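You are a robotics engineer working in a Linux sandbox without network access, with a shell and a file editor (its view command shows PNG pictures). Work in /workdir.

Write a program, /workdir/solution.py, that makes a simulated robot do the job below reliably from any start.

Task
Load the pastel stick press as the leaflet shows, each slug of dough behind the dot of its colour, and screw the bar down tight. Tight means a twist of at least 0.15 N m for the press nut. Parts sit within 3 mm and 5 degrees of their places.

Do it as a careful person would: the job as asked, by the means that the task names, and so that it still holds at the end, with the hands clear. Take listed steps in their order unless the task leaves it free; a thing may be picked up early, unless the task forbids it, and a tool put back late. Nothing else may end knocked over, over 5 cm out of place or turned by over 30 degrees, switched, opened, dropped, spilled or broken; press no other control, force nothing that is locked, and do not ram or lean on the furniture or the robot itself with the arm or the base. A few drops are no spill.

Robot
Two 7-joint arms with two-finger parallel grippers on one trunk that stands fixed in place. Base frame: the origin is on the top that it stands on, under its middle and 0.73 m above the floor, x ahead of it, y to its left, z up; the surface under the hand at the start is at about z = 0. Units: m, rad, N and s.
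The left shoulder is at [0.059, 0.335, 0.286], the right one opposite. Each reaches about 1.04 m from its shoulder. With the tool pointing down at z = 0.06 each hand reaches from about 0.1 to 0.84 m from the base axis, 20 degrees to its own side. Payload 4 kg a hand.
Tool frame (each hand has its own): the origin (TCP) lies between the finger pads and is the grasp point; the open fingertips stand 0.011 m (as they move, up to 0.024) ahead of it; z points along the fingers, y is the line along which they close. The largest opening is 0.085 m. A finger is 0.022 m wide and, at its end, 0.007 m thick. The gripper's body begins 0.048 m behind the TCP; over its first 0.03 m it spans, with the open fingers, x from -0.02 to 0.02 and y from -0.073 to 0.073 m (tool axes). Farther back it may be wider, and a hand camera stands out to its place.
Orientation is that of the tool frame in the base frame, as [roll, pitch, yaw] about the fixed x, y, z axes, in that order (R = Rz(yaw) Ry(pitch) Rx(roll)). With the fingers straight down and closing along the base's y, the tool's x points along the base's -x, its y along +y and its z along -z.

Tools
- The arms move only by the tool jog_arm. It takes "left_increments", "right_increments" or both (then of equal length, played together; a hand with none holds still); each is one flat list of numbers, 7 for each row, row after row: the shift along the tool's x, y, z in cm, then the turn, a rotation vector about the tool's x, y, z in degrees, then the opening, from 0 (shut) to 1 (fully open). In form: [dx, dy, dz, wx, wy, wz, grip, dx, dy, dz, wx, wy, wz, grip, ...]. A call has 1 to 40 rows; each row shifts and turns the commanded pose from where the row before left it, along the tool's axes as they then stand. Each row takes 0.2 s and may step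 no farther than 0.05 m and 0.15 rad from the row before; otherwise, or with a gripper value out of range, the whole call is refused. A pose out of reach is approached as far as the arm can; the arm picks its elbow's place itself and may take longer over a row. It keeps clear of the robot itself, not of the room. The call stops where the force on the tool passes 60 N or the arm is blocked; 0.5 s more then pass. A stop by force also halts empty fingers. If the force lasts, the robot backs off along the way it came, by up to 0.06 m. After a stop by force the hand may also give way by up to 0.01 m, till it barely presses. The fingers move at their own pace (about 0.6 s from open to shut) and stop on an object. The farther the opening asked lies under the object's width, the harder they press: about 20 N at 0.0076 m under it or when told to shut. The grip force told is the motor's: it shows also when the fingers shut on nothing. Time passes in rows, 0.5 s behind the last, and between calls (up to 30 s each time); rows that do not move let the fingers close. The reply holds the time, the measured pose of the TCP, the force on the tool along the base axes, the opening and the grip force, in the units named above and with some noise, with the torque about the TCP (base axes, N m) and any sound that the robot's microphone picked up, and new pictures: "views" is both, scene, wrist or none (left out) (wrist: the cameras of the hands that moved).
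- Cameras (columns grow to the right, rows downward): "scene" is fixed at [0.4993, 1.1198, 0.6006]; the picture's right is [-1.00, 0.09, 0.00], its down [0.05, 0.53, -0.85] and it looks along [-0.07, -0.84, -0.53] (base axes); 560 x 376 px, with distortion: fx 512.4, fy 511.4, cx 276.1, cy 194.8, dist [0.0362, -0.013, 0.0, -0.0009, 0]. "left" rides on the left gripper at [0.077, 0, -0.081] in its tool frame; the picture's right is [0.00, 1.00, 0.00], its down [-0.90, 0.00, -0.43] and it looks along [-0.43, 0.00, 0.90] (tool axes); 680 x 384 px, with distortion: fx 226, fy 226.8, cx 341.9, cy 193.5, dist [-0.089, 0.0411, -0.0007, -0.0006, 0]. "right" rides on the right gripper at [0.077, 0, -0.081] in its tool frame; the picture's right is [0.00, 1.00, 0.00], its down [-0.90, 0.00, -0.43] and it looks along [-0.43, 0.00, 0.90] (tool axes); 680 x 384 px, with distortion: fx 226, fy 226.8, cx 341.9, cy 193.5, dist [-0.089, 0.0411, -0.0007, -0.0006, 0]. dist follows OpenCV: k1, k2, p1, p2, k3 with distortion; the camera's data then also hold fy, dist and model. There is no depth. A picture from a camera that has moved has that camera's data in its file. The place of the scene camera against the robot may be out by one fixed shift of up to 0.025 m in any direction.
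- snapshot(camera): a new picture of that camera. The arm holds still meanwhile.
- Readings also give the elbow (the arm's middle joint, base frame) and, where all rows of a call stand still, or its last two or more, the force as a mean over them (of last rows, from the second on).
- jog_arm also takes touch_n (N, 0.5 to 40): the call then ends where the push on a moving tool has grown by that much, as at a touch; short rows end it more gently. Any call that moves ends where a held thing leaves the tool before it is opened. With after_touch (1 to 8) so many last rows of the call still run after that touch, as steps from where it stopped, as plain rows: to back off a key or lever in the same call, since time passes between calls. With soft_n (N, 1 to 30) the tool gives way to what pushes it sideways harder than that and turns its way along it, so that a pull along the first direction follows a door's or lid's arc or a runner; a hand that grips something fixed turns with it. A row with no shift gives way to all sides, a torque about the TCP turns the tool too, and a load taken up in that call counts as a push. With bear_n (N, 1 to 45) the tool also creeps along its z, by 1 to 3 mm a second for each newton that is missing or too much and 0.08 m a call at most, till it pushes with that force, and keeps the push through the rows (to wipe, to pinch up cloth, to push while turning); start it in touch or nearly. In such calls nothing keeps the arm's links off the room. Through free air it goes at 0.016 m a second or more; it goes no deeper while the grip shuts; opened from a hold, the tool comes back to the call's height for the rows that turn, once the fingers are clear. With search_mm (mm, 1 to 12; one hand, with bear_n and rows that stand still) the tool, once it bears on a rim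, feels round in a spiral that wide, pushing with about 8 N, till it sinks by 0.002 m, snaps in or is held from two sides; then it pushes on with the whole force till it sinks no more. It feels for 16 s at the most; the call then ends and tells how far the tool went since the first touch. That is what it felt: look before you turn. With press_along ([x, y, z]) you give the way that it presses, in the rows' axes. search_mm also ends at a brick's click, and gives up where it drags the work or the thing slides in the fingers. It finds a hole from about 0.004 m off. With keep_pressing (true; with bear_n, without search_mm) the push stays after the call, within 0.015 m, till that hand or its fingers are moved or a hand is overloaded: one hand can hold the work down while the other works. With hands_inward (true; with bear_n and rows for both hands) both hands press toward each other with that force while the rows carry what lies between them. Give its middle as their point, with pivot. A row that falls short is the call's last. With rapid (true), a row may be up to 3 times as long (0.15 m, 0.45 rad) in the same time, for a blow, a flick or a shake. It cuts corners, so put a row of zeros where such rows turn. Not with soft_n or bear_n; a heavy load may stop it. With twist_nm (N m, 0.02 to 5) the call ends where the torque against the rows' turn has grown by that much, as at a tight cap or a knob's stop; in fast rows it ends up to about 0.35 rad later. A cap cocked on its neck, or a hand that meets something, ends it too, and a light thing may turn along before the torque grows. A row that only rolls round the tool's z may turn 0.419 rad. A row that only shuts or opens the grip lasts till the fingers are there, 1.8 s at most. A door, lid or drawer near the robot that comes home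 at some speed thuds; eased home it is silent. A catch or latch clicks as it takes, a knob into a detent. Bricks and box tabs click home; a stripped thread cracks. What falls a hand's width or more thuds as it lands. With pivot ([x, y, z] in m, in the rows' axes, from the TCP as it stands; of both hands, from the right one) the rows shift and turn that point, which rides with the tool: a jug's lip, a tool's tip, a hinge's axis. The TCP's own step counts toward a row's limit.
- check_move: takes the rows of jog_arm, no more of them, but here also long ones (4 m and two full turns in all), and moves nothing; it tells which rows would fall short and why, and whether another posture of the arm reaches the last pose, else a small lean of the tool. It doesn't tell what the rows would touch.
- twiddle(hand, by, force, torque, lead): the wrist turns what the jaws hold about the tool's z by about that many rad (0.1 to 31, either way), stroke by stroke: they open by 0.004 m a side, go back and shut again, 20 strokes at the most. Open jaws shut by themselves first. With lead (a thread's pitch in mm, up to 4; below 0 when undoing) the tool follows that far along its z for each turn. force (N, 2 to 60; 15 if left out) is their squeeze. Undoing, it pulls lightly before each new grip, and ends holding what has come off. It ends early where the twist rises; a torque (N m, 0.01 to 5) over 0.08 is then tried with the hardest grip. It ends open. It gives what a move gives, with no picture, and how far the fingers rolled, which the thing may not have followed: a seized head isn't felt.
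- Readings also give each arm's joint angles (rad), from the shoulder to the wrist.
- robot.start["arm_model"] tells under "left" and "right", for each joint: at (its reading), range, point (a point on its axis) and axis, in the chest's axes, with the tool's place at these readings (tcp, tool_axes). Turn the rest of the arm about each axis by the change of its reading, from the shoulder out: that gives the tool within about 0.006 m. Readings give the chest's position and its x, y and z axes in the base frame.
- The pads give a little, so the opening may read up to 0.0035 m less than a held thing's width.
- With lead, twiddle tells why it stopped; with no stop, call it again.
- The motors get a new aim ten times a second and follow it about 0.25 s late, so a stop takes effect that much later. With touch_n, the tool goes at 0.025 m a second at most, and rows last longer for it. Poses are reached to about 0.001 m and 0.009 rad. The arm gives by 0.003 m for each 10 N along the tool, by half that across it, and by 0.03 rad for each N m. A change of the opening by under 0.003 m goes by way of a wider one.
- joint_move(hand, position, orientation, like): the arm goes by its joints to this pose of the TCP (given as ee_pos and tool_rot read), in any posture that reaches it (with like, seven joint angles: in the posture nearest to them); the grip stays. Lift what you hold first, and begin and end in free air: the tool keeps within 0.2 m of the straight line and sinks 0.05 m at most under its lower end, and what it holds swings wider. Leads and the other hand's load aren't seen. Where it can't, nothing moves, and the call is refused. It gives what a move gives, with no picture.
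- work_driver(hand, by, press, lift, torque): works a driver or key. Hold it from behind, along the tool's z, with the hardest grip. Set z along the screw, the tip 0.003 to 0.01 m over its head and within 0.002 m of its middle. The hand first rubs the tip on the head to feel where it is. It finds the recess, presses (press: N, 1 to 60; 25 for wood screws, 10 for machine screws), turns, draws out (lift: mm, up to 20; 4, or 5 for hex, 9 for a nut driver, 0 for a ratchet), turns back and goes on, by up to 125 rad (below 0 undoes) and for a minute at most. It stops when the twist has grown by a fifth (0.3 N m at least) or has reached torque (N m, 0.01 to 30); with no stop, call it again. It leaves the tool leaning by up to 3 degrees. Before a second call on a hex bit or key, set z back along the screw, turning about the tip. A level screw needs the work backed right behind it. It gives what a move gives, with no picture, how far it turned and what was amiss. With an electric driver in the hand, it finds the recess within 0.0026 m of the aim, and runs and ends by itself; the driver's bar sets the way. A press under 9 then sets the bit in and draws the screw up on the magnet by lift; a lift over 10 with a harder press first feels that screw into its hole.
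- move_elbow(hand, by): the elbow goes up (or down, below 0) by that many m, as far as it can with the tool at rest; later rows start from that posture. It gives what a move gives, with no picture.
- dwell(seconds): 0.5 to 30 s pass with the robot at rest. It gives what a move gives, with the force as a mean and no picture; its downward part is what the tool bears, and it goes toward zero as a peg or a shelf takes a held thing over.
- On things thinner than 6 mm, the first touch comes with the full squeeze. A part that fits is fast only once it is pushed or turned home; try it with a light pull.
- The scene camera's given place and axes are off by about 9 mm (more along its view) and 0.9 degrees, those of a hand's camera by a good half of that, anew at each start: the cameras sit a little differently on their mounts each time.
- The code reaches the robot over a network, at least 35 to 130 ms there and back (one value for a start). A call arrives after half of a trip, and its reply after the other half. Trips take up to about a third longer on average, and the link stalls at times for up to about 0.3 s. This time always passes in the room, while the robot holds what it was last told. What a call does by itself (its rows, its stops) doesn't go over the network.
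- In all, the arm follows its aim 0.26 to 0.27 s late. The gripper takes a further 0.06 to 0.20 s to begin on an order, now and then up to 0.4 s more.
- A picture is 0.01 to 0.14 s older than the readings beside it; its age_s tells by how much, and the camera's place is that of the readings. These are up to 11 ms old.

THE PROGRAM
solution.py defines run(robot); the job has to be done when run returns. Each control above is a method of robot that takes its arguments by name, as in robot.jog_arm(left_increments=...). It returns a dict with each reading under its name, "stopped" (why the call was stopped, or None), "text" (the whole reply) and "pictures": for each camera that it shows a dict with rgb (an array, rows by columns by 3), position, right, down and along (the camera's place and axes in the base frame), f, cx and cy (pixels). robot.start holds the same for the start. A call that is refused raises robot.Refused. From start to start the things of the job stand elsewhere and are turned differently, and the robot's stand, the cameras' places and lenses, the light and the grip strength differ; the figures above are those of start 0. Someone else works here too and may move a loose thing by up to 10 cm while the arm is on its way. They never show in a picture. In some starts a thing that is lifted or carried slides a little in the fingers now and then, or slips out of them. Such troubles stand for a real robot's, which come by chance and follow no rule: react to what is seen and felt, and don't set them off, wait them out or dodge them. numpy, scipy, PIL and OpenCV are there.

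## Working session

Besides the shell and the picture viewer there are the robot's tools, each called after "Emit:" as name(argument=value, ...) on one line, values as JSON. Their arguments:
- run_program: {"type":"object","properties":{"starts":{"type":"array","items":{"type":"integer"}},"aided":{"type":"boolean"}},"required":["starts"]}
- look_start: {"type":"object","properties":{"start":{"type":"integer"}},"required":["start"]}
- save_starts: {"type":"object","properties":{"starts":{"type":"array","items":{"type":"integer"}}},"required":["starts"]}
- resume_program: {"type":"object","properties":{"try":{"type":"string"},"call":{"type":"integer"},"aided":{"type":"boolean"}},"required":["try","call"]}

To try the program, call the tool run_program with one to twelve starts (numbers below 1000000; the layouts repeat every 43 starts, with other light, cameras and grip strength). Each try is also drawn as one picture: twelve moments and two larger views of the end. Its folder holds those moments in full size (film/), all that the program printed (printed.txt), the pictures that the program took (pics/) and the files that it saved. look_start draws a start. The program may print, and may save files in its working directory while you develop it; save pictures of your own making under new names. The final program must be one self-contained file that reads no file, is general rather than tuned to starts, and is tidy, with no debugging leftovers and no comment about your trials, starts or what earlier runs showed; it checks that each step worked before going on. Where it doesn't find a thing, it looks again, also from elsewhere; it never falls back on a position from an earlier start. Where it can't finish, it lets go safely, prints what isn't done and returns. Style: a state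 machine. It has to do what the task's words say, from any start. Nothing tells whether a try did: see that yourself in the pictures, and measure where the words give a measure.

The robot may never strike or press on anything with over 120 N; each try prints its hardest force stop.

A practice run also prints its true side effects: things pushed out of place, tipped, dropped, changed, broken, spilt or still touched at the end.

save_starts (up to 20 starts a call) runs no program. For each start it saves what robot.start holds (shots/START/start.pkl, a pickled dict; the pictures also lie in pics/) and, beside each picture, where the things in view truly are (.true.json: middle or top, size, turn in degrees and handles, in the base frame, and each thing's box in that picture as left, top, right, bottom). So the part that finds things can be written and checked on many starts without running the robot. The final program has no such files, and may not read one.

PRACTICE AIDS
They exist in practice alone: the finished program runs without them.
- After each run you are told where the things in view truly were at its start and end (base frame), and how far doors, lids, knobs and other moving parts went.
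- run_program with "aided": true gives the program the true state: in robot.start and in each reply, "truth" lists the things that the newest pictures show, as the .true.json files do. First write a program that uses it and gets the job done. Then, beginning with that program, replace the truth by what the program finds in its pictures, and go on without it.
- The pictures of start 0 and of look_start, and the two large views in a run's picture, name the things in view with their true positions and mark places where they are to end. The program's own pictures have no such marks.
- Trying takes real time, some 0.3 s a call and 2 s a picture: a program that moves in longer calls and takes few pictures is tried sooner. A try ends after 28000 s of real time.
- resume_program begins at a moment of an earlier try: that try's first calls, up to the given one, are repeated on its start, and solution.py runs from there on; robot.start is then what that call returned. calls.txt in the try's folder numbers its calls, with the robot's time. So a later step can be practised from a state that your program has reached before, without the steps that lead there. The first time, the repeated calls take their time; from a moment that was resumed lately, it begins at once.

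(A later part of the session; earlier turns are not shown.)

```bash
cd /workdir; cat dev/src/30_job.py; cat tmp/drop.py
```

```text
# ---------------------------------------------------------------- the job

SIDE_SIGHTS = [(-36, 12), (36, 12)]
ALL_SIGHTS = [(-36, 8), (0, 33), (36, 8)]
SQUEEZE = 9.0                          # how far under a part's width the fingers are told to shut
SNUG, TIGHT = 0.06, 0.27               # N m; the task asks for 0.15 at least
TURNS = [(STEPS[-1], SNUG), (STEPS[-2], TIGHT), (STEPS[-1], TIGHT), (STEPS[-2], TIGHT)]
THREAD = 1.25                          # the posts' pitch
FEELING = [(0, 0), (0, 0), (-1.5, 0), (1.5, 0), (0, -1.3), (0, 1.3), (-3, 0), (3, 0),
           (-1.7, 1.5), (1.7, -1.5), (1.7, 1.5), (-1.7, -1.5)]           # along the tool's x and y
MOST_TRIES = 14                        # at any one step


class State(Enum):
    PREPARE = auto()
    SURVEY = auto()
    CALIBRATE = auto()
    CHOOSE = auto()
    SEARCH = auto()
    LOCATE = auto()
    PICK = auto()
    SET_DOWN = auto()
    INSERT = auto()
    VERIFY = auto()
    SCREW = auto()
    INSPECT = auto()
    RECOVER = auto()
    RETIRE = auto()
    DONE = auto()


class Job:
    """The state machine. Each state is the method of its name, which gives the next state."""

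    def __init__(self, robot):
        self.link = Link(robot)
        self.arms = [Arm(self.link, name) for name in ("left", "right")]      # the working arm comes first
        self.arm = None                # the arm in use
        self.bench = Bench()
        self.planner = Planner(self.bench, self.arms)
        self.centre = None             # of the work
        self.views = []                # of the last survey
        self.astray = False            # whether something has gone astray since then
        self.suspects = []             # places where it may lie
        self.step = self.part = self.plan = None
        self.turns = list(TURNS)       # the nuts yet to be turned, with their torques
        self.tries = Counter()

    def run(self):
        state = State.PREPARE
        while state is not State.DONE:
            try:
                state = getattr(self, state.name.lower())()
            except Trouble as trouble:
                print(f"{state.name.lower()}: {trouble}")
                self.tries[self.step] += 1
                state = State.RECOVER if self.tries[self.step] <= MOST_TRIES else State.RETIRE

    # -- moving

    def travel(self, goal, look=False):
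        arm = self.arm
        try:
            arm.follow(paced(arm.aim, self.planner.route(arm, goal), ease=2.0) + [goal] * look, look=look)
        except Trouble:
            self.check_hold()
            self.planner.shunned.append(goal)
            raise
        self.check_hold()

    def rise(self, height):
        aim = self.arm.aim
        if aim.at[2] < height:
            self.arm.move(self.arm.drawn_in(Pose(at_height(aim.at, height), aim.axes)), ease=10.0)

    def use(self, arm):
        """Changes to this arm, with the other one out of its way."""
        if arm is not self.arm:
            self.rise(330)
            self.travel(self.planner.parking(self.arm, self.centre) if self.arm is self.arms[0] else self.arm.home)
            self.arm.straighten()
            self.arm = arm
        if arm.askew:
            with suppress(Trouble):
                self.rise(260)
            arm.straighten()

    # -- holding

    @property
    def holds(self):
        return self.arm.load is not None and abs(self.arm.gap - self.plan.width) < 4.5

    @property
    def foot(self):
        """The height of the held part's foot."""
        return (self.arm.pose @ self.arm.load.pose).at[2]

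    def check_hold(self):
        if self.arm.load and not self.holds:
            raise Trouble(f"the {self.part.shape.name} has left the fingers")

    def holding_at(self, pose):
        """The pose of the hand that has its load in this pose."""
        return pose @ self.arm.load.pose.inverse()

    def align(self, pose):
        """Corrects what the arm's readings show its load to be off the pose by."""
        arm = self.arm
        for _ in range(3):
            held = arm.pose @ arm.load.pose
            miss = (pose.at - held.at) * (1, 1, 0)
            twist = 0.0 if arm.load.shape.round else wrap(bearing(pose.axes[:, 0]) - bearing(held.axes[:, 0]))
            if norm(miss) + POST_X * abs(twist) < 0.5:
                return
            arm.follow([Pose(arm.aim.at + 0.7 * miss, yawed(0.7 * twist) @ arm.aim.axes)])

    def lower(self, step):
        """Lowers the load till it touches, giving way sideways. Gives whether it has come all the way down."""
        arm = self.arm
        down = step.release + min(6.0, 0.62 * (step.mouth - step.release))
        for _ in range(3):
            arm.move(arm.aim.shifted(UP * (step.release - 2 - self.foot)), pace=3.0, touch_n=5, soft_n=1.5)
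            self.check_hold()
            if not down < self.foot < step.mouth - 7:
                break
            arm.move(arm.aim.shifted(UP * 3), pace=1.5, soft_n=1.5)
        return self.foot <= down

    def let_go(self):
        arm = self.arm
        self.part.pose = arm.pose @ arm.load.pose
        arm.load = None
        arm.set_opening(self.plan.width + 10)
        arm.move(arm.aim.shifted(UP * 32), pace=8.0, ease=8.0)

    # -- looking

    def look_from(self, poses):
        views = []
        for pose in poses:
            self.travel(pose, look=True)
            views.append(self.arm.view())
            if pose.at[2] > 300:
                self.arm.straighten()
        if not views:
            raise Trouble("there is no place to look from")
        return views

    def look_round(self, target):
        self.arm.opening = FULL_GAP
        return self.look_from(self.planner.circuit(self.arm, target))

    def look_closely(self, target, axes, sights):
        poses = self.planner.viewpoints(self.arm, target, axes, sights)
        if poses and norm(poses[0].at - self.arm.aim.at) > norm(poses[-1].at - self.arm.aim.at):
            poses.reverse()
        return self.look_from(poses)

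    def measure_press(self, views):
        if not self.bench.refind(self.bench.base, views):
            raise Trouble("the press is not where it was")
        return views

    def look_at_seat(self, step, axes):
        """Looks at a step's place on the press from two sides, and measures the press again."""
        target = self.bench.base.pose.outer(vec(step.x, 0, max(45.0, step.seat)))
        return self.measure_press(self.look_closely(target, axes, SIDE_SIGHTS))

    def sits(self, step, height=None):
        """Whether the step's part is in its place; where it does not seem to be, a look from all round decides."""
        self.arm.opening = 60.0
        if self.bench.check_seat(step, self.look_at_seat(step, self.arm.aim.axes), height):
            return True
        views = self.look_round(self.bench.base.pose.outer(vec(step.x, 0, max(60.0, step.seat))))
        return self.bench.check_seat(step, self.measure_press(views), height)

    # -- states

    def prepare(self):
        """Finds the bench in the first pictures, picks the arm nearer to the work and lifts both hands."""
        scene = View(self.link.robot.start["pictures"]["scene"], Lens())
        self.centre = self.bench.trace_outline([scene] + [arm.first_view for arm in self.arms])
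        self.arms.sort(key=lambda arm: norm(arm.shoulder - self.centre))
        for self.arm in self.arms:
            self.rise(330)
        return State.SURVEY

    def survey(self):
        """Looks over the whole work: from the same places again to see what has changed, else from new ones."""
        arm, bench = self.arms[0], self.bench
        self.use(arm)
        self.rise(330)
        arm.opening = FULL_GAP
        earlier, spots = self.views, bench.spots(self.centre, 1100, 40)
        spots = spots[norm(spots - self.centre) < 480 + 20 * self.tries[self.step]]
        self.views = self.look_from([view.tool for view in earlier] if self.astray else
                                    self.planner.stations(arm, spots, 12, self.centre, 500 if bench.every(LEAFLET) else 240))
        if not arm.calibrated:
            bench.calibrate(arm.lens, self.views, self.centre)
            self.views = [view.renewed() for view in self.views]
            bench.trace_outline(self.views)
        bench.things = bench.every(BASE, LEAFLET) + list(bench.seated.values())
        bench.take_stock(self.views, self.centre, 1200)
        self.suspects = bench.changes(self.views, earlier if self.astray else [])
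        self.astray = False
        return State.CHOOSE if arm.calibrated else State.CALIBRATE

    def calibrate(self):
        """Learns just how the camera sits on the hand in use: things must show in one place from all round."""
        arm, bench = self.arm, self.bench
        marks, play, views, reaches = [bench.base], LEVEL_PLAY, self.views, (4, 3)
        if arm is not self.arms[0]:
            marks, play, reaches = [copy(thing) for thing in bench.every(BASE, PLATE, BAR, *RACKS)], play / 100, (10, 8, 6, 4, 3)
            spots = np.vstack([mark.balls[::40, :3] for mark in marks])
            views = self.look_from(self.planner.stations(arm, spots, 7, self.centre, 600))
        views = views + self.look_from(self.planner.circuit(arm, at_height(bench.base.middle, 100)) or [arm.aim])
        for reach in reaches:
            fit(marks, views, bench.loose(TUBE, RAMMER, *SLUGS), play, lens=arm.lens, reach=reach)
        arm.calibrated = True
        return State.CHOOSE

    def choose(self):
        """Takes the leaflet's next step, and the part for it that is easiest to fetch."""
        self.step = step = next((step for step in STEPS if step not in self.bench.seated), None)
        if not step:
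            return State.SCREW if self.turns else State.RETIRE
        plans = [(part, plan) for part in self.bench.loose(step.shape)
                 if part.score >= CLEARLY and (plan := self.planner.plan(part, step))]
        if not plans:
            return State.SEARCH
        self.part, self.plan = min(plans, key=lambda pair: pair[1].cost)
        return State.LOCATE

    def search(self):
        """Looks from all round at each place where the part for the step may be."""
        bench, shape = self.bench, self.step.shape
        self.use(self.arms[0])
        places, found = self.suspects + [part.middle for part in ranked(bench.loose(shape))], []
        while places and not any(part.score > CLEARLY for part in found):
            place = places[0]
            places = self.suspects = [other for other in places if norm(other - place) > 25]
            bench.things = bench.besides(*(part for part in bench.loose(shape) if norm(part.middle - place) < 25))
            if poses := self.planner.circuit(self.arm, place):
                self.arm.opening = FULL_GAP
                found += bench.examine(shape, self.look_from(poses), place, 60, True)[:1]
        bench.phantoms += [part.middle for part in found if part.score < CLEARLY]
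        for part in ranked(found)[:1]:
            if part.score > FAINTLY and self.planner.plan(part, self.step):
                part.score = max(part.score, CLEARLY)
                bench.things.append(part)
                return State.CHOOSE
        raise Trouble(f"no {shape.name} is in view and in reach")

    def locate(self):
        """Measures the part and its neighbours from close by, and plans the grasp anew."""
        bench, part = self.bench, self.part
        self.use(self.plan.arm)
        if not self.arm.calibrated:
            return State.CALIBRATE
        self.arm.opening = 60.0
        expected = part.middle
        views = self.look_closely(expected, self.plan.grasp.axes, ALL_SIGHTS)
        if not bench.refind(part, views):
            bench.discard(part)
            self.astray = True
            raise Trouble(f"the {part.shape.name} is not where it was seen")
        for thing in bench.besides(part, bench.base, *bench.every(LEAFLET), *bench.seated.values()):
            if thing.distance(part.middle) < 90 and sum(view.cover(thing.middle) > 0.8 for view in views) > 1:
                bench.refind(thing, views)
        confirmed = self.plan.doubted and norm(part.middle - expected) < 3
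        self.plan = self.planner.plan(part, self.step)
        if not self.plan or self.plan.arm is not self.arm or norm(part.middle - expected) > 35:
            raise Trouble(f"the {part.shape.name} needs another approach")
        self.plan.doubted = confirmed
        return State.PICK

    def pick(self):
        """Makes sure that the part is still there, grips it and lifts it."""
        arm, plan, part = self.arm, self.plan, self.part
        arm.opening = plan.opening
        self.travel(plan.grasp.shifted(UP * 45), look=True)
        if not plan.doubted and not self.bench.shows(part, [arm.view()]) and self.tries[self.step] < MOST_TRIES - 3:
            plan.doubted = True
            self.tries[self.step] += 0.5
            return State.LOCATE
        self.planner.shunned.append(plan.grasp)
        if not arm.can_move(plan.grasp):
            raise Trouble(f"the {part.shape.name} is out of reach")
        if arm.move(plan.grasp, pace=5.0, ease=1.0, touch_n=5) and arm.pose.at[2] > plan.grasp.at[2] + 2.5:
            raise Trouble(f"the fingers met something on the way to the {part.shape.name}")
        arm.set_opening(plan.width - SQUEEZE)
        held = arm.pose.inverse() @ plan.grasp @ plan.load.pose
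        arm.load = Thing(part.shape, plan.load.pose.shifted((held.at - plan.load.pose.at) * (1, 0, 1)))
        if not self.holds:
            self.bench.discard(part)
            raise Trouble(f"the fingers did not get the {part.shape.name}")
        self.bench.things.remove(part)
        arm.move(arm.aim.shifted(UP * 14), pace=5.0, ease=5.0)
        self.check_hold()
        self.planner.shunned.pop()
        return State.SET_DOWN if plan.staged else State.INSERT

    def set_down(self):
        """Puts the part on a clear place of the bench, to grip it afresh from there."""
        arm, down = self.arm, self.holding_at(self.plan.goal)
        self.travel(down.shifted(UP * 10))
        for _ in range(2):
            if arm.pose.at[2] > down.at[2]:
                arm.move(down.shifted(-UP * 10), pace=2.0, touch_n=4)
        self.check_hold()
        self.let_go()
        self.bench.things.append(self.part)
        self.tries[self.step] += 0.5
        return State.CHOOSE if self.tries[self.step] <= MOST_TRIES else State.RETIRE

    def insert(self):
        """Lowers the part onto its place by feel, and tries a little to the side wherever it is caught."""
        arm, step, base = self.arm, self.step, self.bench.base
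        over = (base.pose.inverse() @ self.plan.goal).shifted(UP * (step.mouth + 4 - step.release))
        for _ in range(3):
            expected = base.pose @ over
            self.travel(self.holding_at(expected).shifted(UP * 20), look=True)
            view, = self.measure_press([arm.view()])
            if norm((base.pose @ over).at - expected.at) < 3:
                break
        if not step.shape.round:
            fit([arm.load], [View(view.picture, arm.lens, level_pose(0, 0), arm.gap)], play=HELD_PLAY, reach=5)
        for offset in FEELING:
            aim = (base.pose @ over).shifted(arm.aim.axes @ vec(*offset, 0) * (1, 1, 0))
            arm.move(self.holding_at(aim), pace=4.0, ease=1.0, touch_n=8)
            self.align(aim)
            if self.lower(step):
                self.let_go()
                return State.VERIFY
            arm.move(arm.aim.shifted(UP * max(aim.at[2] - self.foot, 3)), pace=4.0, ease=4.0, soft_n=2)
        raise Trouble(f"the {step.shape.name} does not go onto its place")

    def verify(self):
        """Looks whether the part sits in its place."""
        if not self.sits(self.step):
            self.astray = True
            raise Trouble(f"{self.step.name} is not in its place")
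        self.turns = list(TURNS)
        return State.CHOOSE

    def screw(self):
        """Turns the next nut down until its twist rises to the torque, and looks whether it is down on the bar."""
        step, torque = self.turns[0]
        nut = self.bench.seated[step]
        arm, grip = self.planner.nut_grip(nut)
        self.use(arm)
        if not arm.calibrated:
            return State.CALIBRATE
        arm.opening = NUT.width + 16
        self.look_at_seat(step, grip.axes)
        for _ in range(5):
            grip = self.planner.nut_grip(nut)[1]
            self.travel(grip.shifted(UP * 22))
            arm.move(grip, pace=5.0, ease=1.0, touch_n=5)
            rolled, risen = arm.twiddle(20, torque, THREAD)
            nut.pose = Pose(at_height(nut.pose.at, max(NUT_SEAT, nut.pose.at[2] - THREAD * rolled / (2 * PI))), nut.pose.axes)
            arm.move(arm.aim.shifted(UP * 22), pace=8.0)
            if risen:
                break
        if not self.sits(step, NUT_SEAT):
            self.astray = True
            raise Trouble(f"{step.name} is not down on the bar")
        if not risen:
            raise Trouble(f"{step.name} does not come tight")
        self.turns.pop(0)
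        return State.CHOOSE

    def inspect(self):
        """After something has gone astray: looks which places of the step's kind are filled."""
        bench = self.bench
        self.use(self.arms[0])
        views = self.measure_press(self.look_round(at_height(bench.base.middle, 100)))
        for step in STEPS:
            if step.shape is (self.step or STEPS[-1]).shape:
                was = bench.seated.get(step)
                height = was.pose.at[2] if was else None
                if bench.check_seat(step, views, height) != bool(was):
                    self.sits(step, height)
        return State.SURVEY

    def recover(self):
        """Gets the hand clear. A part that it still holds is put down, and what has gone astray is looked for."""
        arm = self.arm
        if not self.arms[0].calibrated:
            return State.PREPARE
        if self.holds:
            if self.foot < self.step.mouth + 10:
                arm.move(arm.aim.shifted(UP * (self.step.mouth + 10 - self.foot)), pace=5.0, ease=5.0, soft_n=2)
            self.plan = self.planner.shelving(self.plan, self.part) or self.plan
            return State.SET_DOWN if self.plan.staged else State.INSERT
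        if arm.load:
            arm.load, self.astray = None, True
            arm.set_opening(max(self.plan.opening, arm.gap + 6))
        with suppress(Trouble):
            self.rise(200)
        if self.astray:
            return State.INSPECT
        return State.SURVEY if self.step and not self.bench.loose(self.step.shape) else State.CHOOSE

    def retire(self):
        """Puts down what is held, takes the hand clear and tells what is not done."""
        with suppress(Trouble):
            if self.arm and self.holds and self.recover() is State.SET_DOWN:
                self.set_down()
        with suppress(Trouble):
            if self.arm and self.holds:
                self.arm.move(self.arm.aim.shifted(-UP * self.foot), pace=5.0, touch_n=4)
                self.let_go()
        with suppress(Trouble):
            if self.arm:
                self.rise(330)
        undone = [step.name for step in STEPS if step not in self.bench.seated]
        undone += ["tightening the nuts"] * bool(undone or self.turns)
        print("Not done: " + ", ".join(undone) if undone else "The press is loaded and both nuts are tight.")
        return State.DONE


def run(robot):
    Job(robot).run()
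# forced drops (dev only). _DROP: chance per step name prefix
_DROP={'tub':.6,'red':.3,'yel':.3,'gre':.3,'blu':.3,'pur':.3,'ram':.3,'nut':.5}
_CHEAT=True;_LIMIT=1500
_trav=Job.travel;_done=set()
def _travel(s,goal,look=False):
    a=s.arm;R=_G['rec'];rng=_G.setdefault('rng',np.random.default_rng(int(R.start['pictures']['scene']['rgb'].sum())))
    if a.load and s.step not in _done:
        _done.add(s.step)
        if rng.random()<_DROP.get(s.step.name[:3],0) and _time.time()-R.t0<_LIMIT:
            rows=paced(a.aim,s.planner.route(a,goal),ease=2.0);k=int(rng.integers(1,max(2,len(rows)-4)))
            rr=a.rows(rows[:k+4])[:40]
            for _,row in rr[k:]: row[6]=min(1,(s.plan.width+8)/FULL_GAP)
            s.link.call('jog_arm',views='none',**a.increments(rr));a.aim=a.pose;a.set_opening(a.opening)
            P('   FORCED DROP',s.step.name,k,len(rows),a.pose.at);s.check_hold()
    return _trav(s,goal,look)
Job.travel=_travel
_chg=Bench.changes
def _changes(s,v,e):
    r=_chg(s,v,e);j=_G['job']
    if not e or not j.step: return r
    T={}
    for x in v: T.update({tuple(t['centre']):t for t in x.truth or [] if j.step.shape.name.split()[-1] in t['name']})
    new=[1000*vec(*c) for c in T if all(norm(t.middle-1000*vec(*c))>8 for t in s.things if t.score>=CLEARLY or t in s.seated.values())]
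    P('   changes',r,'unexplained truth',new)
    return new if _CHEAT else r
Bench.changes=_changes
_after(Arm,'view',lambda s,r:setattr(r,'truth',_G['rec'].truth))
_after(View,'renewed',lambda s,r:setattr(r,'truth',s.truth))
_ch=Job.choose
Job.choose=lambda s:State.RETIRE if _time.time()-_G['rec'].t0>_LIMIT+900 else _ch(s)
MOST_TRIES=7
```

```bash
cd /workdir; cat dev/src/00_head.py dev/src/10_geometry.py dev/src/12_shapes.py dev/src/13_steps.py
```

```text
"""Loads the pastel stick press as its leaflet shows and screws the bar down.

Order: mould tubes on the studs, guide plate, slugs behind their dots, rammers, bar, nuts.
Lengths are in mm and angles in rad, except where the robot's controls are called.
"""
from collections import Counter
from contextlib import suppress
from copy import copy
from dataclasses import dataclass, field, replace
from enum import Enum, auto
from functools import cached_property, lru_cache

import cv2
import numpy as np
from scipy import ndimage
from scipy.spatial.transform import Rotation

PI = np.pi
DEG = PI / 180
UP = np.array([0.0, 0.0, 1.0])


class Trouble(Exception):
    """A step did not work out."""


# ---------------------------------------------------------------- geometry

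def vec(*values):
    return np.array(values, float)


def norm(v):
    return np.sqrt(np.einsum("...i,...i", v, v))


def unit(v):
    return v / np.maximum(norm(v), 1e-9)[..., None]


def wrap(angle, period=2 * PI):
    return (angle + period / 2) % period - period / 2


def heading(angle):
    return np.stack([np.cos(angle), np.sin(angle), np.zeros_like(angle)], -1)


def bearing(v):
    return np.arctan2(v[..., 1], v[..., 0])


def at_height(point, z):
    return vec(point[0], point[1], z)


def turn(rotvec):
    return cv2.Rodrigues(np.asarray(rotvec, float))[0]


def turn_of(matrix):
    return Rotation.from_matrix(matrix).as_rotvec()


def yawed(angle):
    return turn(UP * angle)


def turn_between(a, b):
    """The shortest turn that takes direction a to direction b."""
    axis = np.cross(a, b)
    return unit(axis) * np.arctan2(norm(axis), a @ b)


TOOL_DOWN = np.diag([-1.0, 1.0, -1.0])


def tool_axes(yaw, pitch=0.0):
    """The tool facing yaw with its camera behind it; pitch swings the fingers forward."""
    return yawed(yaw) @ turn(vec(0, -pitch, 0)) @ TOOL_DOWN


def lean_and_yaw(axes):
    lean = turn_between(-UP, axes[:, 2])
    return lean, bearing(-(turn(-lean) @ axes)[:, 0])


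@dataclass(frozen=True)
class Pose:
    at: np.ndarray
    axes: np.ndarray

    def __matmul__(self, other):
        return Pose(self.outer(other.at), self.axes @ other.axes)

    def outer(self, points):
        return points @ self.axes.T + self.at

    def inner(self, points):
        return (points - self.at) @ self.axes

    def inverse(self):
        return Pose(-self.at @ self.axes, self.axes.T)

    def shifted(self, by):
        return Pose(self.at + by, self.axes)

    def toward(self, other, share):
        return Pose(self.at + share * (other.at - self.at),
                    self.axes @ turn(share * turn_of(self.axes.T @ other.axes)))

    def angle_to(self, other):
        return norm(turn_of(self.axes.T @ other.axes))


def level_pose(x, y, z=0.0, yaw=0.0):
    return Pose(vec(x, y, z), yawed(yaw))


def straight(start, end, step=45.0, swing=0.14):
    """Poses along the straight way from start (left out) to end."""
    count = int(max(1, np.ceil(norm(end.at - start.at) / step), np.ceil(start.angle_to(end) / swing)))
    return [start.toward(end, (i + 1) / count) for i in range(count)]


def paced(start, path, pace=44.0, ease=1.0):
    """Poses along the path, one to a row: speeding up to pace, and slowing down to ease at the end."""
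    poses = [start, *path]
    effort = np.cumsum([0] + [max(norm(b.at - a.at), 320 * a.angle_to(b)) + 1e-6 for a, b in zip(poses, poses[1:])])
    rows, done = [], 0.0
    while True:
        done += min(pace, 12 + done, max(ease, (effort[-1] - done) / 2))
        if done >= effort[-1]:
            return rows + [poses[-1]]
        mark = np.interp(done, effort, range(len(poses)))
        rows.append(poses[int(mark)].toward(poses[int(mark) + 1], mark % 1))


# ---------------------------------------------------------------- the things and their shapes

def block(length, width, low, high, x=0.0, y=0.0):
    return x, y, length / 2, width / 2, 0.0, low, high


def rod(radius, low, high, x=0.0, y=0.0):
    return x, y, 0.0, 0.0, radius, low, high


def ring_edge(x, y, z, radius):
    angles = np.linspace(0, 2 * PI, 12 + 2 * int(radius / 1.5), endpoint=False)
    return np.c_[vec(x, y, z) + radius * heading(angles), heading(angles + PI / 2)]


def line_edge(a, b):
    count = int(np.clip(norm(b - a) / 4, 2, 36))
    shares = (np.arange(count)[:, None] + 0.5) / count
    return np.c_[a + shares * (b - a), np.tile(unit(b - a), (count, 1))]


class Shape:
    """Blocks and rods along the z axis, with rings (x, y, z, radius) for holes and marks."""

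    def __init__(self, name, colour, solids, rings=()):
        self.name, self.colour, self.solids, self.rings = name, colour, np.array(solids), rings
        self.clear = colour == "clear"
        self.height = self.solids[:, 6].max()
        self.length, self.width = 2 * (self.solids[:, 2:4] + self.solids[:, 4:5]).max(0)
        self.middle = vec(*self.solids[0, :2], self.height / 2)
        self.round = not self.solids[:, 2].any()
        self.headed = self.round and len(solids) > 1          # it matters which end is up
        self.extent = norm(vec(self.length, self.width, self.height)) / 2

    def radius(self, heights):
        """Of a round shape, at each of the heights."""
        return self.solids[np.searchsorted(self.solids[:, 6], heights), 4]

    def distance(self, points):
        """From each point to the surface, below zero inside."""
        x, y, half_x, half_y, radius, low, high = self.solids.T
        dx, dy = np.abs(points[..., :1] - x) - half_x, np.abs(points[..., 1:2] - y) - half_y
        side = np.hypot(np.maximum(dx, 0), np.maximum(dy, 0)) + np.minimum(np.maximum(dx, dy), 0) - radius
        end = np.maximum(low - points[..., 2:], points[..., 2:] - high)
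        return (np.hypot(np.maximum(side, 0), np.maximum(end, 0)) + np.minimum(np.maximum(side, end), 0)).min(-1)

    @cached_property
    def creases(self):
        edges = [ring_edge(*ring) for ring in self.rings]
        for x, y, half_x, half_y, radius, low, high in self.solids:
            for z in (low, high) if high - low > 5 else (high,):
                corners = vec(x, y, z) + np.array([(1, 1, 0), (-1, 1, 0), (-1, -1, 0), (1, -1, 0)]) * (half_x, half_y, 0)
                edges += [ring_edge(x, y, z, radius)] if radius else map(line_edge, corners, np.roll(corners, -1, 0))
        return np.vstack(edges)

    def edges(self, eye):
        """Points (first three columns) and directions of all creases, and of the rods' sides as seen from eye."""
        edges = [self.creases]
        for x, y, _, _, radius, low, high in self.solids[self.solids[:, 4] > 0]:
            sight = eye - vec(x, y, eye[2])
            spread = np.arccos(radius / max(norm(sight), radius))
            for side, ends in ((-1, (high, low)), (1, (low, high))):
                foot = vec(x, y, 0) + radius * heading(bearing(sight) + side * spread)
                edges.append(line_edge(foot + UP * ends[0], foot + UP * ends[1]))
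        return np.vstack(edges)

    @cached_property
    def balls(self):
        """Balls (x, y, z, radius) that roughly fill the shape."""
        spans = [np.linspace(-1, 1, 1 + int(size / 14 + 0.5) * 2) * max(size / 2 - 4, 0)
                 for size in (self.length, self.width, self.height)]
        points = np.stack(np.meshgrid(*spans), -1).reshape(-1, 3) + self.middle
        depth = -self.distance(points)
        return np.c_[points, depth][depth > 0]


PITCH, POST_X, DOT_Y = 38.0, 112.0, -33.0
SLOTS = PITCH * np.arange(-2, 3)
POSTS = (-POST_X, POST_X)
DECK, STUD_TOP, COLLAR_TOP, POST_TOP = 16.0, 22.0, 46.0, 134.0
LEAFLET_LEAN = 25 * DEG

BASE = Shape("press base", "dark teal",
             [block(260, 90, 0, DECK)] + [rod(8, DECK, COLLAR_TOP, x) for x in POSTS]
             + [rod(3.8, COLLAR_TOP, POST_TOP, x) for x in POSTS],
             [(x, DOT_Y, DECK + 0.2, 8.5) for x in SLOTS])
PLATE = Shape("guide plate", "steel", [block(256, 36, 0, 10)],
              [(x, 0, 10, 11.8) for x in SLOTS] + [(x, 0, 10, 4.6) for x in POSTS])
BAR = Shape("bar", "red", [block(256, 26, 0, 14)], [(x, 0, 14, 4.6) for x in POSTS])
TUBE = Shape("tube", "clear", [rod(11.1, 0, 60)], [(0, 0, z, 8.1) for z in (0, 60)])
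SLUGS = [Shape(f"{colour} slug", colour, [rod(7.1, 0, 40)]) for colour in ("red", "yellow", "green", "blue", "purple")]
RAMMER = Shape("rammer", "steel", [rod(7.2, 0, 28), rod(10.8, 28, 44)])
NUT = Shape("nut", "brass", [rod(11, 0, 4), rod(14.7, 4, 14)], [(0, 0, z, 4.4) for z in (0, 14)])
RACK_HOLES = np.array([(26.0 * k, 23.0 if k % 2 else -23.0, 4.0) for k in range(-2, 3)])
RACKS = [Shape("rack", "wood", [block(140, 80, 0, height)], [(x, y, height, radius) for x, y, _ in RACK_HOLES])
         for height, radius in ((12, 12.0), (12, 8.2), (20, 8.2))]
LEAFLET = Shape("leaflet", "paper", [block(420, 297, -1, 3, y=151)])


@dataclass(eq=False)
class Thing:
    shape: Shape
    pose: Pose
    score: float = 0.0

    @property
    def middle(self):
        return self.pose.outer(self.shape.middle)

    @property
    def axis(self):
        return self.pose.axes[:, 2]

    @property
    def upright(self):
        return self.axis[2] > np.cos(10 * DEG)

    @property
    def balls(self):
        return np.c_[self.pose.outer(self.shape.balls[:, :3]), self.shape.balls[:, 3]]

    def distance(self, points):
        return self.shape.distance(self.pose.inner(points))

    def hides(self, points, eye):
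        """Which of the points it covers, seen from eye."""
        if self.shape.clear:
            return np.zeros(points.shape[:-1], bool)
        way, gone = unit(eye - points), 1.5
        for _ in range(14):
            room = self.distance(points + way * np.minimum(gone, norm(eye - points))[..., None])
            gone = gone + np.where(room < -0.05, 0, np.maximum(room, 0) + 1.0)
        return room < -0.05


FULL_GAP = 85.4


def fingertip(gap):
    """How far the fingertips stand ahead of the TCP."""
    return np.interp(gap, [0, 12, 26, 38, 52, 68, 85], [24.0, 24.4, 24.1, 22.8, 20.8, 17.0, 11.0])


@lru_cache(maxsize=None)
def hand_balls(gap):
    """Balls (x, y, z, radius) in the tool frame that fill the hand, from the fingertips to the wrist."""
    y, tip = gap / 2, fingertip(gap)
    knuckle = vec(59 + 5 * np.sin(gap / 30), -67 - 0.28 * gap, 9)
    finger = [(x, y + 3.7, tip - back, 3.7) for x in (-7.5, -2.5, 2.5, 7.5) for back in np.arange(3.7, 40, 6.5)]
    finger += [(x, y + out, tip - 1, 1) for x in (-10, -3.5, 3.5, 10) for out in (1, 6.5)]
    finger += [(x, y + 9.5, tip - back, 4) for x in (-4, 4) for back in np.arange(10, 42, 6)]
    for share in np.linspace(0, 1, 5):
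        finger += [(x, *(vec(y + 22, tip - 50, 9) * (1 - share) + share * knuckle)) for x in (-7, 7)]
        finger += [(x, *(vec(y + 8, tip - 47, 7) * (1 - share) + share * vec(13, -84, 7))) for x in (-13, 0, 13)]
    body = [(0, 0, -68, 18), (0, 22, -86, 21), (0, -22, -86, 21), (-40, 0, -102, 25), (80, 0, -101, 21), (52, 0, -115, 12)]
    body += [(0, 0, z, 45) for z in range(-135, -330, -35)] + [(60, side, -158, 27) for side in (-25, 0, 25)]
    return np.vstack([finger, np.array(finger) * (1, -1, 1, 1), body])


# ---------------------------------------------------------------- the steps of the leaflet

@dataclass(frozen=True)
class Step:
    """One part to go onto the press. Heights are those of the part's foot."""
    name: str
    shape: Shape
    x: float
    mouth: float       # where it first meets the press
    release: float     # where the hand lets go
    seat: float        # where it comes to rest


RAMMER_SEAT = STUD_TOP + SLUGS[0].height
BAR_SEAT = RAMMER_SEAT + RAMMER.height
TUBE_TOP, NUT_START, NUT_SEAT = DECK + TUBE.height, POST_TOP - 6, BAR_SEAT + BAR.height
STEPS = ([Step(f"tube {i + 1}", TUBE, x, STUD_TOP, DECK, DECK) for i, x in enumerate(SLOTS)]
         + [Step(PLATE.name, PLATE, 0, POST_TOP, COLLAR_TOP, COLLAR_TOP)]
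         + [Step(slug.name, slug, x, TUBE_TOP, TUBE_TOP - 15, STUD_TOP) for slug, x in zip(SLUGS, SLOTS)]
         + [Step(f"rammer {i + 1}", RAMMER, x, TUBE_TOP, RAMMER_SEAT, RAMMER_SEAT) for i, x in enumerate(SLOTS)]
         + [Step(BAR.name, BAR, 0, POST_TOP, BAR_SEAT, BAR_SEAT)]
         + [Step(f"nut {i + 1}", NUT, x, POST_TOP, NUT_START, NUT_START) for i, x in enumerate(POSTS)])
```

```bash
cd /workdir; cat dev/src/15_camera.py dev/src/16_fit.py dev/src/17_chart.py dev/src/18_find.py
```

```text
# ---------------------------------------------------------------- the cameras

CAMERA_TILT = np.arcsin(0.43)
CAMERA_MOUNT = Pose(vec(77, 0, -81.2), np.array([[0, -np.cos(CAMERA_TILT), -np.sin(CAMERA_TILT)],
                                                 [1, 0, 0],
                                                 [0, -np.sin(CAMERA_TILT), np.cos(CAMERA_TILT)]]))
BENCH_TONE = np.float32([0.0, -0.15, -0.02])


@dataclass(eq=False)
class Lens:
    """What is learnt about how a camera sits on its mount."""
    error: np.ndarray = field(default_factory=lambda: np.zeros(9))   # shift, turn (mrad), f, cx, cy


class View:
    """A picture and the place it was taken from."""

    def __init__(self, picture, lens, tool=None, gap=None, load=None):
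        self.picture, self.lens, self.tool, self.gap, self.load = picture, lens, tool, gap, load
        self.rgb = picture["rgb"]
        self.focal = vec(picture["f"], picture.get("fy", picture["f"]))
        self.centre = vec(picture["cx"], picture["cy"])
        self.distortion = vec(*picture.get("dist", np.zeros(5)))
        if tool is None:
            axes = np.array([picture["right"], picture["down"], picture["along"]]).T
            self.nominal = Pose(1000 * vec(*picture["position"]), axes)
        else:
            self.nominal = tool @ CAMERA_MOUNT

    def renewed(self):
        """The same view, worked out afresh with what is now known of the lens."""
        return View(self.picture, self.lens, self.tool, self.gap, self.load)

    def taken_from(self, tool):
        """The view as if the hand had stood elsewhere."""
        other = copy(self)
        other.open, other.nominal = self.open, tool @ CAMERA_MOUNT
        return other

    @property
    def eye(self):
        return self.nominal @ Pose(self.lens.error[:3], turn(self.lens.error[3:6] / 1000))

    def pixels(self, points):
        """Where points show in the picture; far outside it if they lie behind the camera."""
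        eye, kind = self.eye, points.dtype
        local = (points.reshape(-1, 3) - eye.at.astype(kind)) @ eye.axes.astype(kind)
        depth = np.maximum(local[:, 2], 1.0)
        x, y = np.clip(local[:, 0] / depth, -4, 4), np.clip(local[:, 1] / depth, -4, 4)
        k1, k2, p1, p2, k3 = self.distortion.tolist()
        fx, fy, cx, cy = np.r_[self.focal + self.lens.error[6], self.centre + self.lens.error[7:]].tolist()
        r = x * x + y * y
        near = np.minimum(r, 3.5)
        scale = 1 + near * (k1 + near * (k2 + near * k3)) + 2 * (p1 * y + p2 * x)
        return np.stack([(x * scale + p2 * r) * fx + cx, (y * scale + p1 * r) * fy + cy], -1).reshape(*points.shape[:-1], 2)

    def nearness(self, points):
        """How much the picture counts for points at this distance."""
        return 1 / (0.5 + (norm(points - self.eye.at) / (2.6 * self.focal[0])) ** 3)

    def cover(self, points):
        return sample(self.open, self.pixels(points)) * self.nearness(points)

    @cached_property
    def open(self):
        """1 where the picture shows the room, 0 at its border and where the hand and its load are."""
        mask = np.zeros(self.rgb.shape[:2], np.float32)
        mask[3:-3, 3:-3] = 1
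        if self.tool is not None:
            mask[-45:] = 0
            balls = hand_balls(round(self.gap))
            balls = balls[balls[:, 2] > -62]
            if self.load:
                balls = np.vstack([balls, self.load.balls + (0, 0, 0, 1.5)])
            centres = self.tool.outer(balls[:, :3])
            sizes = (balls[:, 3] + 1.5) * self.focal[0] / np.maximum(self.eye.inner(centres)[:, 2], 25)
            for pixel, size in zip(self.pixels(centres), sizes):
                cv2.circle(mask, np.rint(pixel).astype(int).tolist(), int(size + 1.5), 0, -1)
        return mask

    @cached_property
    def smooth(self):
        return cv2.GaussianBlur(self.rgb.astype(np.float32), (0, 0), 0.7)

    @cached_property
    def tones(self):
        """Lightness, redness and blueness as logarithms, with the bench's own colour at BENCH_TONE."""
        red, green, blue = np.moveaxis(np.log(self.smooth + 8), -1, 0)
        tones = np.dstack([(red + green + blue) / 3, red - green, blue - green])
        plain = tones[::4, ::4][(self.open[::4, ::4] > 0) & (np.abs(tones[::4, ::4, 0] - 4.8) < 0.6)]
        if len(plain) > 100:
            greenest = plain[np.argsort(plain[:, 1])][len(plain) // 10:len(plain) // 3]
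            tones -= np.median(greenest, 0) - BENCH_TONE
        return tones

    @cached_property
    def grain(self):
        """The direction across the edge at each pixel, as cosine and sine of twice its angle, whatever the contrast."""
        level = np.log(self.smooth + 25)
        dx, dy = (cv2.Scharr(level, -1, *order, scale=1 / 32) for order in ((1, 0), (0, 1)))
        power = (dx * dx + dy * dy).mean(-1)
        floor = 3 * float(np.percentile(power[::3, ::3], 30)) + 0.004 ** 2 + 0.25 * cv2.GaussianBlur(power, (0, 0), 2)
        return np.dstack([(dx * dx - dy * dy).mean(-1), 2 * (dx * dy).mean(-1)]) * (self.open / (power + floor))[..., None]

    def edge_match(self, points, directions):
        """For each point, from -1 to 1: how well the picture has an edge there along its direction."""
        pixels = self.pixels(points)
        dx, dy = np.moveaxis(self.pixels(points + directions) - pixels, -1, 0)
        grain = sample(self.grain, pixels)
        match = (grain[..., 0] * (dy * dy - dx * dx) - grain[..., 1] * 2 * dx * dy) / (dx * dx + dy * dy + 1e-12)
        return match, sample(self.open, pixels)


def sample(image, pixels, outside=0.0):
    """The image's values at pixels of any shape."""
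    shape = pixels.shape[:-1]
    flat = pixels.reshape(-1, 2).astype(np.float32)
    padded = np.zeros((-(-max(len(flat), 1) // 512) * 512, 2), np.float32)
    padded[:len(flat)] = flat
    values = cv2.remap(image, padded.reshape(-1, 512, 2), None, cv2.INTER_LINEAR, borderValue=(outside,) * 4)
    return values.reshape(len(padded), -1)[:len(flat)].reshape(shape + image.shape[2:])


# ---------------------------------------------------------------- fitting shapes to pictures

LEVEL_PLAY = vec(5, 5, 0, 0, 0, 0.1)              # how far a fit may shift and turn a thing
LOOSE_PLAY = vec(5, 5, 5, 0.2, 0.2, 0.2)
HELD_PLAY = vec(1.5, 0.3, 3, 0.01, 0.06, 0.01)
LENS_PLAY = vec(5, 5, 6, 10, 10, 10, 0.7, 0.7, 0.7)


@dataclass
class Sighting:
    """Points on a thing's edges, and the lines in one picture on which they were found."""
    thing: Thing
    view: View
    points: np.ndarray
    normals: np.ndarray
    found: np.ndarray
    weights: np.ndarray

    def misses(self):
        return ((self.view.pixels(self.thing.pose.outer(self.points)) - self.found) * self.normals).sum(-1)


def visible_edges(thing, view, others):
    eye = view.eye.at
    edges = thing.shape.edges(thing.pose.inner(eye))
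    edges = edges[sample(view.open, view.pixels(thing.pose.outer(edges[:, :3]))) > 0.99]
    sight = np.linspace(thing.middle, eye, 12)
    for other in {thing, *others}:
        if len(edges) and other.distance(sight).min() < thing.shape.extent + 20:
            edges = edges[~other.hides(thing.pose.outer(edges[:, :3]), eye)]
    return edges


def sight_edges(thing, view, edges, reach):
    """Looks across each expected edge, up to reach pixels away, for the real one."""
    pixels = view.pixels(thing.pose.outer(edges[:, :3]))
    along = unit(view.pixels(thing.pose.outer(edges[:, :3] + edges[:, 3:])) - pixels)
    normals = along[:, ::-1] * (1, -1)
    offsets = np.arange(-reach - 1, reach + 1.1, 0.5)
    across = pixels[:, None] + offsets[:, None] * normals[:, None]
    profile = sum(sample(view.smooth, across + side * along[:, None]) for side in (-1, 0, 1)) / 3
    slope = norm(profile[:, 2:] - profile[:, :-2])
    before, here, after = slope[:, :-2], slope[:, 1:-1], slope[:, 2:]
    appeal = (here >= before) * (here > after) * np.sqrt(here) * np.exp(-(offsets[2:-2] / reach) ** 2)
    best = appeal.argmax(1)
    before, here, after, appeal = (values[np.arange(len(best)), best] for values in (before, here, after, appeal))
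    offset = offsets[2:-2][best] + np.clip(0.25 * (after - before) / (2 * here - before - after + 1e-6), -0.25, 0.25)
    weights = (appeal > 0) * here ** 2 / (here ** 2 + 5.0 ** 2)
    return Sighting(thing, view, edges[:, :3], normals, pixels + offset[:, None] * normals, weights)


def fit(things, views, others=(), play=LEVEL_PLAY, axes=np.eye(3), lens=None, reach=4):
    """Moves the things, and the lens if given, until their edges lie on those in the pictures.

    Gives the share of the expected edges that were found."""
    pairs = [(thing, view, visible_edges(thing, view, others)) for thing in things for view in views]
    pairs = [pair for pair in pairs if len(pair[2]) > 5]
    if not pairs:
        return 0.0
    first = [(thing.pose, thing.middle) for thing in things]
    scale = np.r_[np.tile(play, len(things)), LENS_PLAY * (lens is not None)]
    free = np.flatnonzero(scale)
    state = np.r_[np.zeros(6 * len(things)), lens.error / LENS_PLAY if lens else np.zeros(9)]

    def misses(trial):
        changes = trial * scale
        for thing, (pose, middle), change in zip(things, first, changes[:-9].reshape(-1, 6)):
            spin = turn(axes @ change[3:])
            thing.pose = Pose(middle + spin @ (pose.at - middle) + axes @ change[:3], spin @ pose.axes)
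        if lens:
            lens.error = changes[-9:]
        return np.concatenate([sighting.misses() for sighting in sightings])

    for span in (reach, reach, max(2, reach // 2), 1.5):
        sightings = [sight_edges(*pair, span) for pair in pairs]
        trust = np.concatenate([sighting.weights for sighting in sightings])
        miss = misses(state)
        slopes = np.array([(misses(state + 0.01 * np.eye(len(state))[i]) - miss) / 0.01 for i in free]).T
        step = np.zeros(len(free))
        for _ in range(6):
            weights = trust / (1 + ((miss + slopes @ step) / (0.5 * span)) ** 2) ** 2
            step = -np.linalg.solve(slopes.T * weights @ slopes + np.eye(len(free)), slopes.T * weights @ miss + state[free])
        state[free] += step
        miss = misses(state)
    return float(np.mean(trust * (np.abs(miss) < 1)))


# ---------------------------------------------------------------- finding things

class Chart:
    """A level square of the room seen from above, as several views together show it."""

    def __init__(self, views, centre, size, cell=2.0):
        span = np.arange(-size / 2, size / 2 + 0.1, cell)
        self.views, self.cell = views, cell
        self.points = centre + np.stack(np.meshgrid(span, span, [0.0]), -1)[:, :, 0]
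        self.pixels = [view.pixels(self.points).astype(np.float32) for view in views]
        self.shown = np.array([sample(view.open, pixels) > 0.99 for view, pixels in zip(views, self.pixels)])
        self.count = self.shown.sum(0)

    @cached_property
    def tones(self):
        """The median over the views, which is free of glare and of things at other heights."""
        stack = np.array([sample(view.tones, pixels) for view, pixels in zip(self.views, self.pixels)])
        stack[~self.shown] = 9.0
        return np.take_along_axis(np.sort(stack, 0), np.maximum(self.count - 1, 0)[None, ..., None] // 2, 0)[0]

    @cached_property
    def grain(self):
        """The direction across the edges on which the views agree, as cosine and sine of twice its angle."""
        total, weights = 0.0, 0.5
        for view, pixels, shown in zip(self.views, self.pixels, self.shown):
            across = np.sqrt(sample(view.grain, pixels).view(np.complex64)).view(np.float32)
            y, x = ((slope * across).sum(-1) for slope in np.gradient(pixels, axis=(0, 1)))
            weight = shown * view.nearness(self.points)
            total += np.dstack([x * x - y * y, 2 * x * y]) * (weight * (across ** 2).sum(-1) / (x * x + y * y + 1e-9))[..., None]
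            weights += weight
        return np.float32(total / weights[..., None])

    def gather(self, image, offsets, weights=1.0):
        """For each cell, the mean of the image at these offsets from it, times their weights."""
        cells = np.rint(offsets[:, 1::-1] / self.cell).astype(int)
        half = np.abs(cells).max()
        kernel = np.zeros((2 * half + 1,) * 2, np.float32)
        np.add.at(kernel, tuple((cells + half).T), weights / len(cells))
        return cv2.filter2D(np.float32(image), -1, kernel, borderType=cv2.BORDER_CONSTANT)


HUES = {"red": (0.95, -0.07, 0.3), "yellow": (0.09, -1.15, 0.25), "green": (-0.64, -0.72, 0.25),
        "blue": (-0.45, 0.64, 0.25), "purple": (0.43, 0.74, 0.25), "brass": (0.14, -0.77, 0.17),
        "wood": (0.17, -0.4, 0.12), "steel": (-0.02, -0.03, 0.08), "paper": (-0.02, -0.05, 0.07),
        "dark teal": (-0.3, 0.0, 0.1), "bench": (-0.17, -0.02, 0.06)}        # redness, blueness, tolerance
VEIL_TONE, VEIL_DENSITY = np.float32([-0.62, -0.2, 0.03]), 0.33              # a clear tube dims all toward this tone


def likeness(tones, colour):
    """From 0 to 1: how like the colour the tones are. A strong colour may show stronger still."""
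    redness, blueness, tolerance = HUES[colour]
    hues = tones[..., 1:]
    if (strength := float(np.hypot(redness, blueness))) > 0.6:
        hues = hues * (strength / np.maximum(norm(hues), strength))[..., None]
    return np.exp(-((hues[..., 0] - redness) ** 2 + (hues[..., 1] - blueness) ** 2) / (2 * tolerance ** 2))


def veiling(inside, beside):
    """From 0 to 1: how much the tones inside look like those beside them seen through a clear tube."""
    stress = np.float32([1, 1.5, 1.5])
    seen, expected = (inside - beside) * stress, VEIL_DENSITY * (VEIL_TONE - beside) * stress
    return np.maximum(2 * (seen * expected).sum(-1) / (norm(seen) ** 2 + norm(expected) ** 2 + 0.002), 0) ** 2


def round_evidence(shape, middles, axes, view):
    """For a round part at each of many places: how its outline and its colour match the view, and how much shows."""
    middles, axes = np.float32(middles[:, None]), np.float32(axes[:, None])
    sight = unit(np.float32(view.eye.at) - middles)
    side = unit(np.cross(axes, sight))
    near = np.cross(side, axes) * np.sign((axes * sight).sum(-1, keepdims=True))
    heights = vec(0.15, 0.33, 0.5, 0.72, 0.88) * shape.height
    radii = np.float32(shape.radius(heights) - 0.8 * shape.clear)[:, None]
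    spine = middles + np.float32(heights - shape.height / 2)[:, None] * axes
    half = np.float32(shape.height / 2) * axes

    def tones(points):
        return sample(view.tones, view.pixels(points))

    (left, shown_left), (right, shown_right) = (view.edge_match(spine + way * radii * side, axes) for way in (-1, 1))
    outline = (0.3 * np.minimum(left, right) + 0.12 * (left + right)).mean(1)
    cos, sin = (np.float32(f(vec(50, 75, 105, 130) * DEG))[:, None] for f in (np.cos, np.sin))
    for end, radius, out in ((middles - half, radii[0], near), (middles + half, radii[-1], -near)):
        outline += 0.23 * view.edge_match(end + radius * (cos * side + sin * out), cos * out - sin * side)[0].mean(1)
    inside = [tones(spine + way * radii * side) for way in (-0.55, 0.55)]
    beside = [tones(spine + way * (radii + 5) * side) for way in (-1, 1)]
    if shape.clear:
        colour = np.minimum(*map(veiling, inside, beside)).mean(1)
    else:
        colour = sum(likeness(tone, shape.colour) for tone in inside).mean(1) / 2
    if shape.colour == "steel":
        gleam = tones(np.concatenate([spine, middles + half], 1))[..., 0].max(1) - np.minimum(*beside)[..., 0].mean(1)
        colour *= np.clip(0.5 + 3 * gleam, 0.2, 1.2)
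    return outline, colour, (shown_left * shown_right).mean(1)


def resemblance(shape, middles, axes, views, screens=()):
    """From 0 to about 0.8: how well the views agree on a round part at each of these places."""
    outline, colour, total = 0.0, 0.0, 0.3
    for view in views:
        *evidence, shown = round_evidence(shape, middles, axes, view)
        weight = shown * view.nearness(middles)
        for screen in screens:
            weight *= ~screen.hides(middles, view.eye.at)
        outline, colour, total = outline + weight * evidence[0], colour + weight * evidence[1], total + weight
    return np.sqrt(np.maximum(outline * colour, 0)) / total


def peaks(places, scores, count, apart):
    """The indices of the best scores whose places lie apart."""
    scores, chosen = scores.copy(), []
    while len(chosen) < count and scores.max(initial=0) > 0:
        chosen.append(scores.argmax())
        scores[norm(places - places[chosen[-1]]) < apart] = 0
    return chosen


def climb(shape, middles, axes, views, screens, loose):
    """Round parts at the best-looking places near these; only loose ones may rise and tilt."""
    dice, each = np.random.default_rng(0), np.arange(len(middles))
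    for size in (4, 3, 3, 2, 1, 0.5) if loose else (2, 0.7):
        steps = dice.normal(0, size, (160 if loose else 40, 6)) * (1, 1, loose, loose, loose, loose)
        steps[0] = 0
        middles, axes = middles[:, None] + steps[:, :3], unit(axes[:, None] + steps[:, 3:] / 20)
        scores = resemblance(shape, middles.reshape(-1, 3), axes.reshape(-1, 3), views, screens).reshape(len(each), -1)
        middles, axes = middles[each, scores.argmax(1)], axes[each, scores.argmax(1)]
    return [Thing(shape, Pose(middle - axis * shape.height / 2, turn(turn_between(UP, axis + 1e-6))), score)
            for middle, axis, score in zip(middles, axes, scores.max(1))]


def patch(length, width, y=0.0):
    return np.array([(a, y + b, 0) for a in np.linspace(-length / 2, length / 2, 2 + int(length / 4))
                     for b in np.linspace(-width / 2, width / 2, 2 + int(width / 4))])


def flat_pattern(shape):
    """What a flat thing shows on a chart: its edges, and where it has and has not its colours."""
    if shape is LEAFLET:
        return (line_edge(vec(-210, 0, 0), vec(210, 0, 0)),
                [(["paper"], patch(420, 40, 30), 1.0), (["paper"], patch(420, 20, -20), -1.0)])
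    edges = shape.creases[np.abs(shape.creases[:, 2] - shape.solids[0, 6]) < 1]
    face = patch(shape.length - 8, shape.width - 8)
    if shape is BASE:
        dots = np.vstack([patch(6, 6, DOT_Y) + (x, 0, 0) for x in SLOTS])
        return edges, [([shape.colour], face, 0.4), ([slug.colour for slug in SLUGS], dots, 0.8),
                       ([slug.colour for slug in SLUGS], dots + (PITCH / 2, 0, 0), -0.8)]
    return edges, [([shape.colour], face, 1.0)]


def flat_guesses(shape, chart, count):
    """The places on the chart that look most like the shape."""
    edges, paint = flat_pattern(shape)
    hues = [sum(likeness(chart.tones, colour) for colour in colours) for colours, _, _ in paint]
    best, best_yaw = np.zeros((2, *chart.count.shape))
    for yaw in np.arange(0, 180 if shape in (PLATE, BAR) else 360, 1000 / shape.length) * DEG:
        spin, angles = yawed(yaw).T, 2 * (bearing(edges[:, 3:]) + yaw)
        outline = -sum(chart.gather(chart.grain[..., i], edges[:, :3] @ spin, f(angles)) for i, f in enumerate((np.cos, np.sin)))
        colour = sum(chart.gather(hue, points @ spin, weight) for hue, (_, points, weight) in zip(hues, paint))
        scores = np.sqrt(np.maximum(outline, 0) * np.maximum(colour, 0))
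        best, best_yaw = np.maximum(best, scores), np.where(scores > best, yaw, best_yaw)
    places = chart.points.reshape(-1, 3)
    lean = Pose(vec(0, 0, 0), turn(vec(PI / 2 - LEAFLET_LEAN if shape is LEAFLET else 0, 0, 0)))
    return [Thing(shape, level_pose(*places[i, :2], 0, best_yaw.flat[i]) @ lean, best.flat[i])
            for i in peaks(places, best.ravel(), count, min(shape.width * 0.8, 64) if shape is not LEAFLET else 12)]


def outline_match(thing, views, others=()):
    """From 0 to about 0.7: how well the views show edges where the thing's should be."""
    match, total = 0.0, 10.0
    for view in views:
        edges = visible_edges(thing, view, others)
        weight = view.nearness(thing.middle)
        match += weight * view.edge_match(thing.pose.outer(edges[:, :3]), edges[:, 3:] @ thing.pose.axes.T)[0].sum()
        total += weight * len(edges)
    return match / total * (1.8 if thing.shape.clear else 1.0)
```

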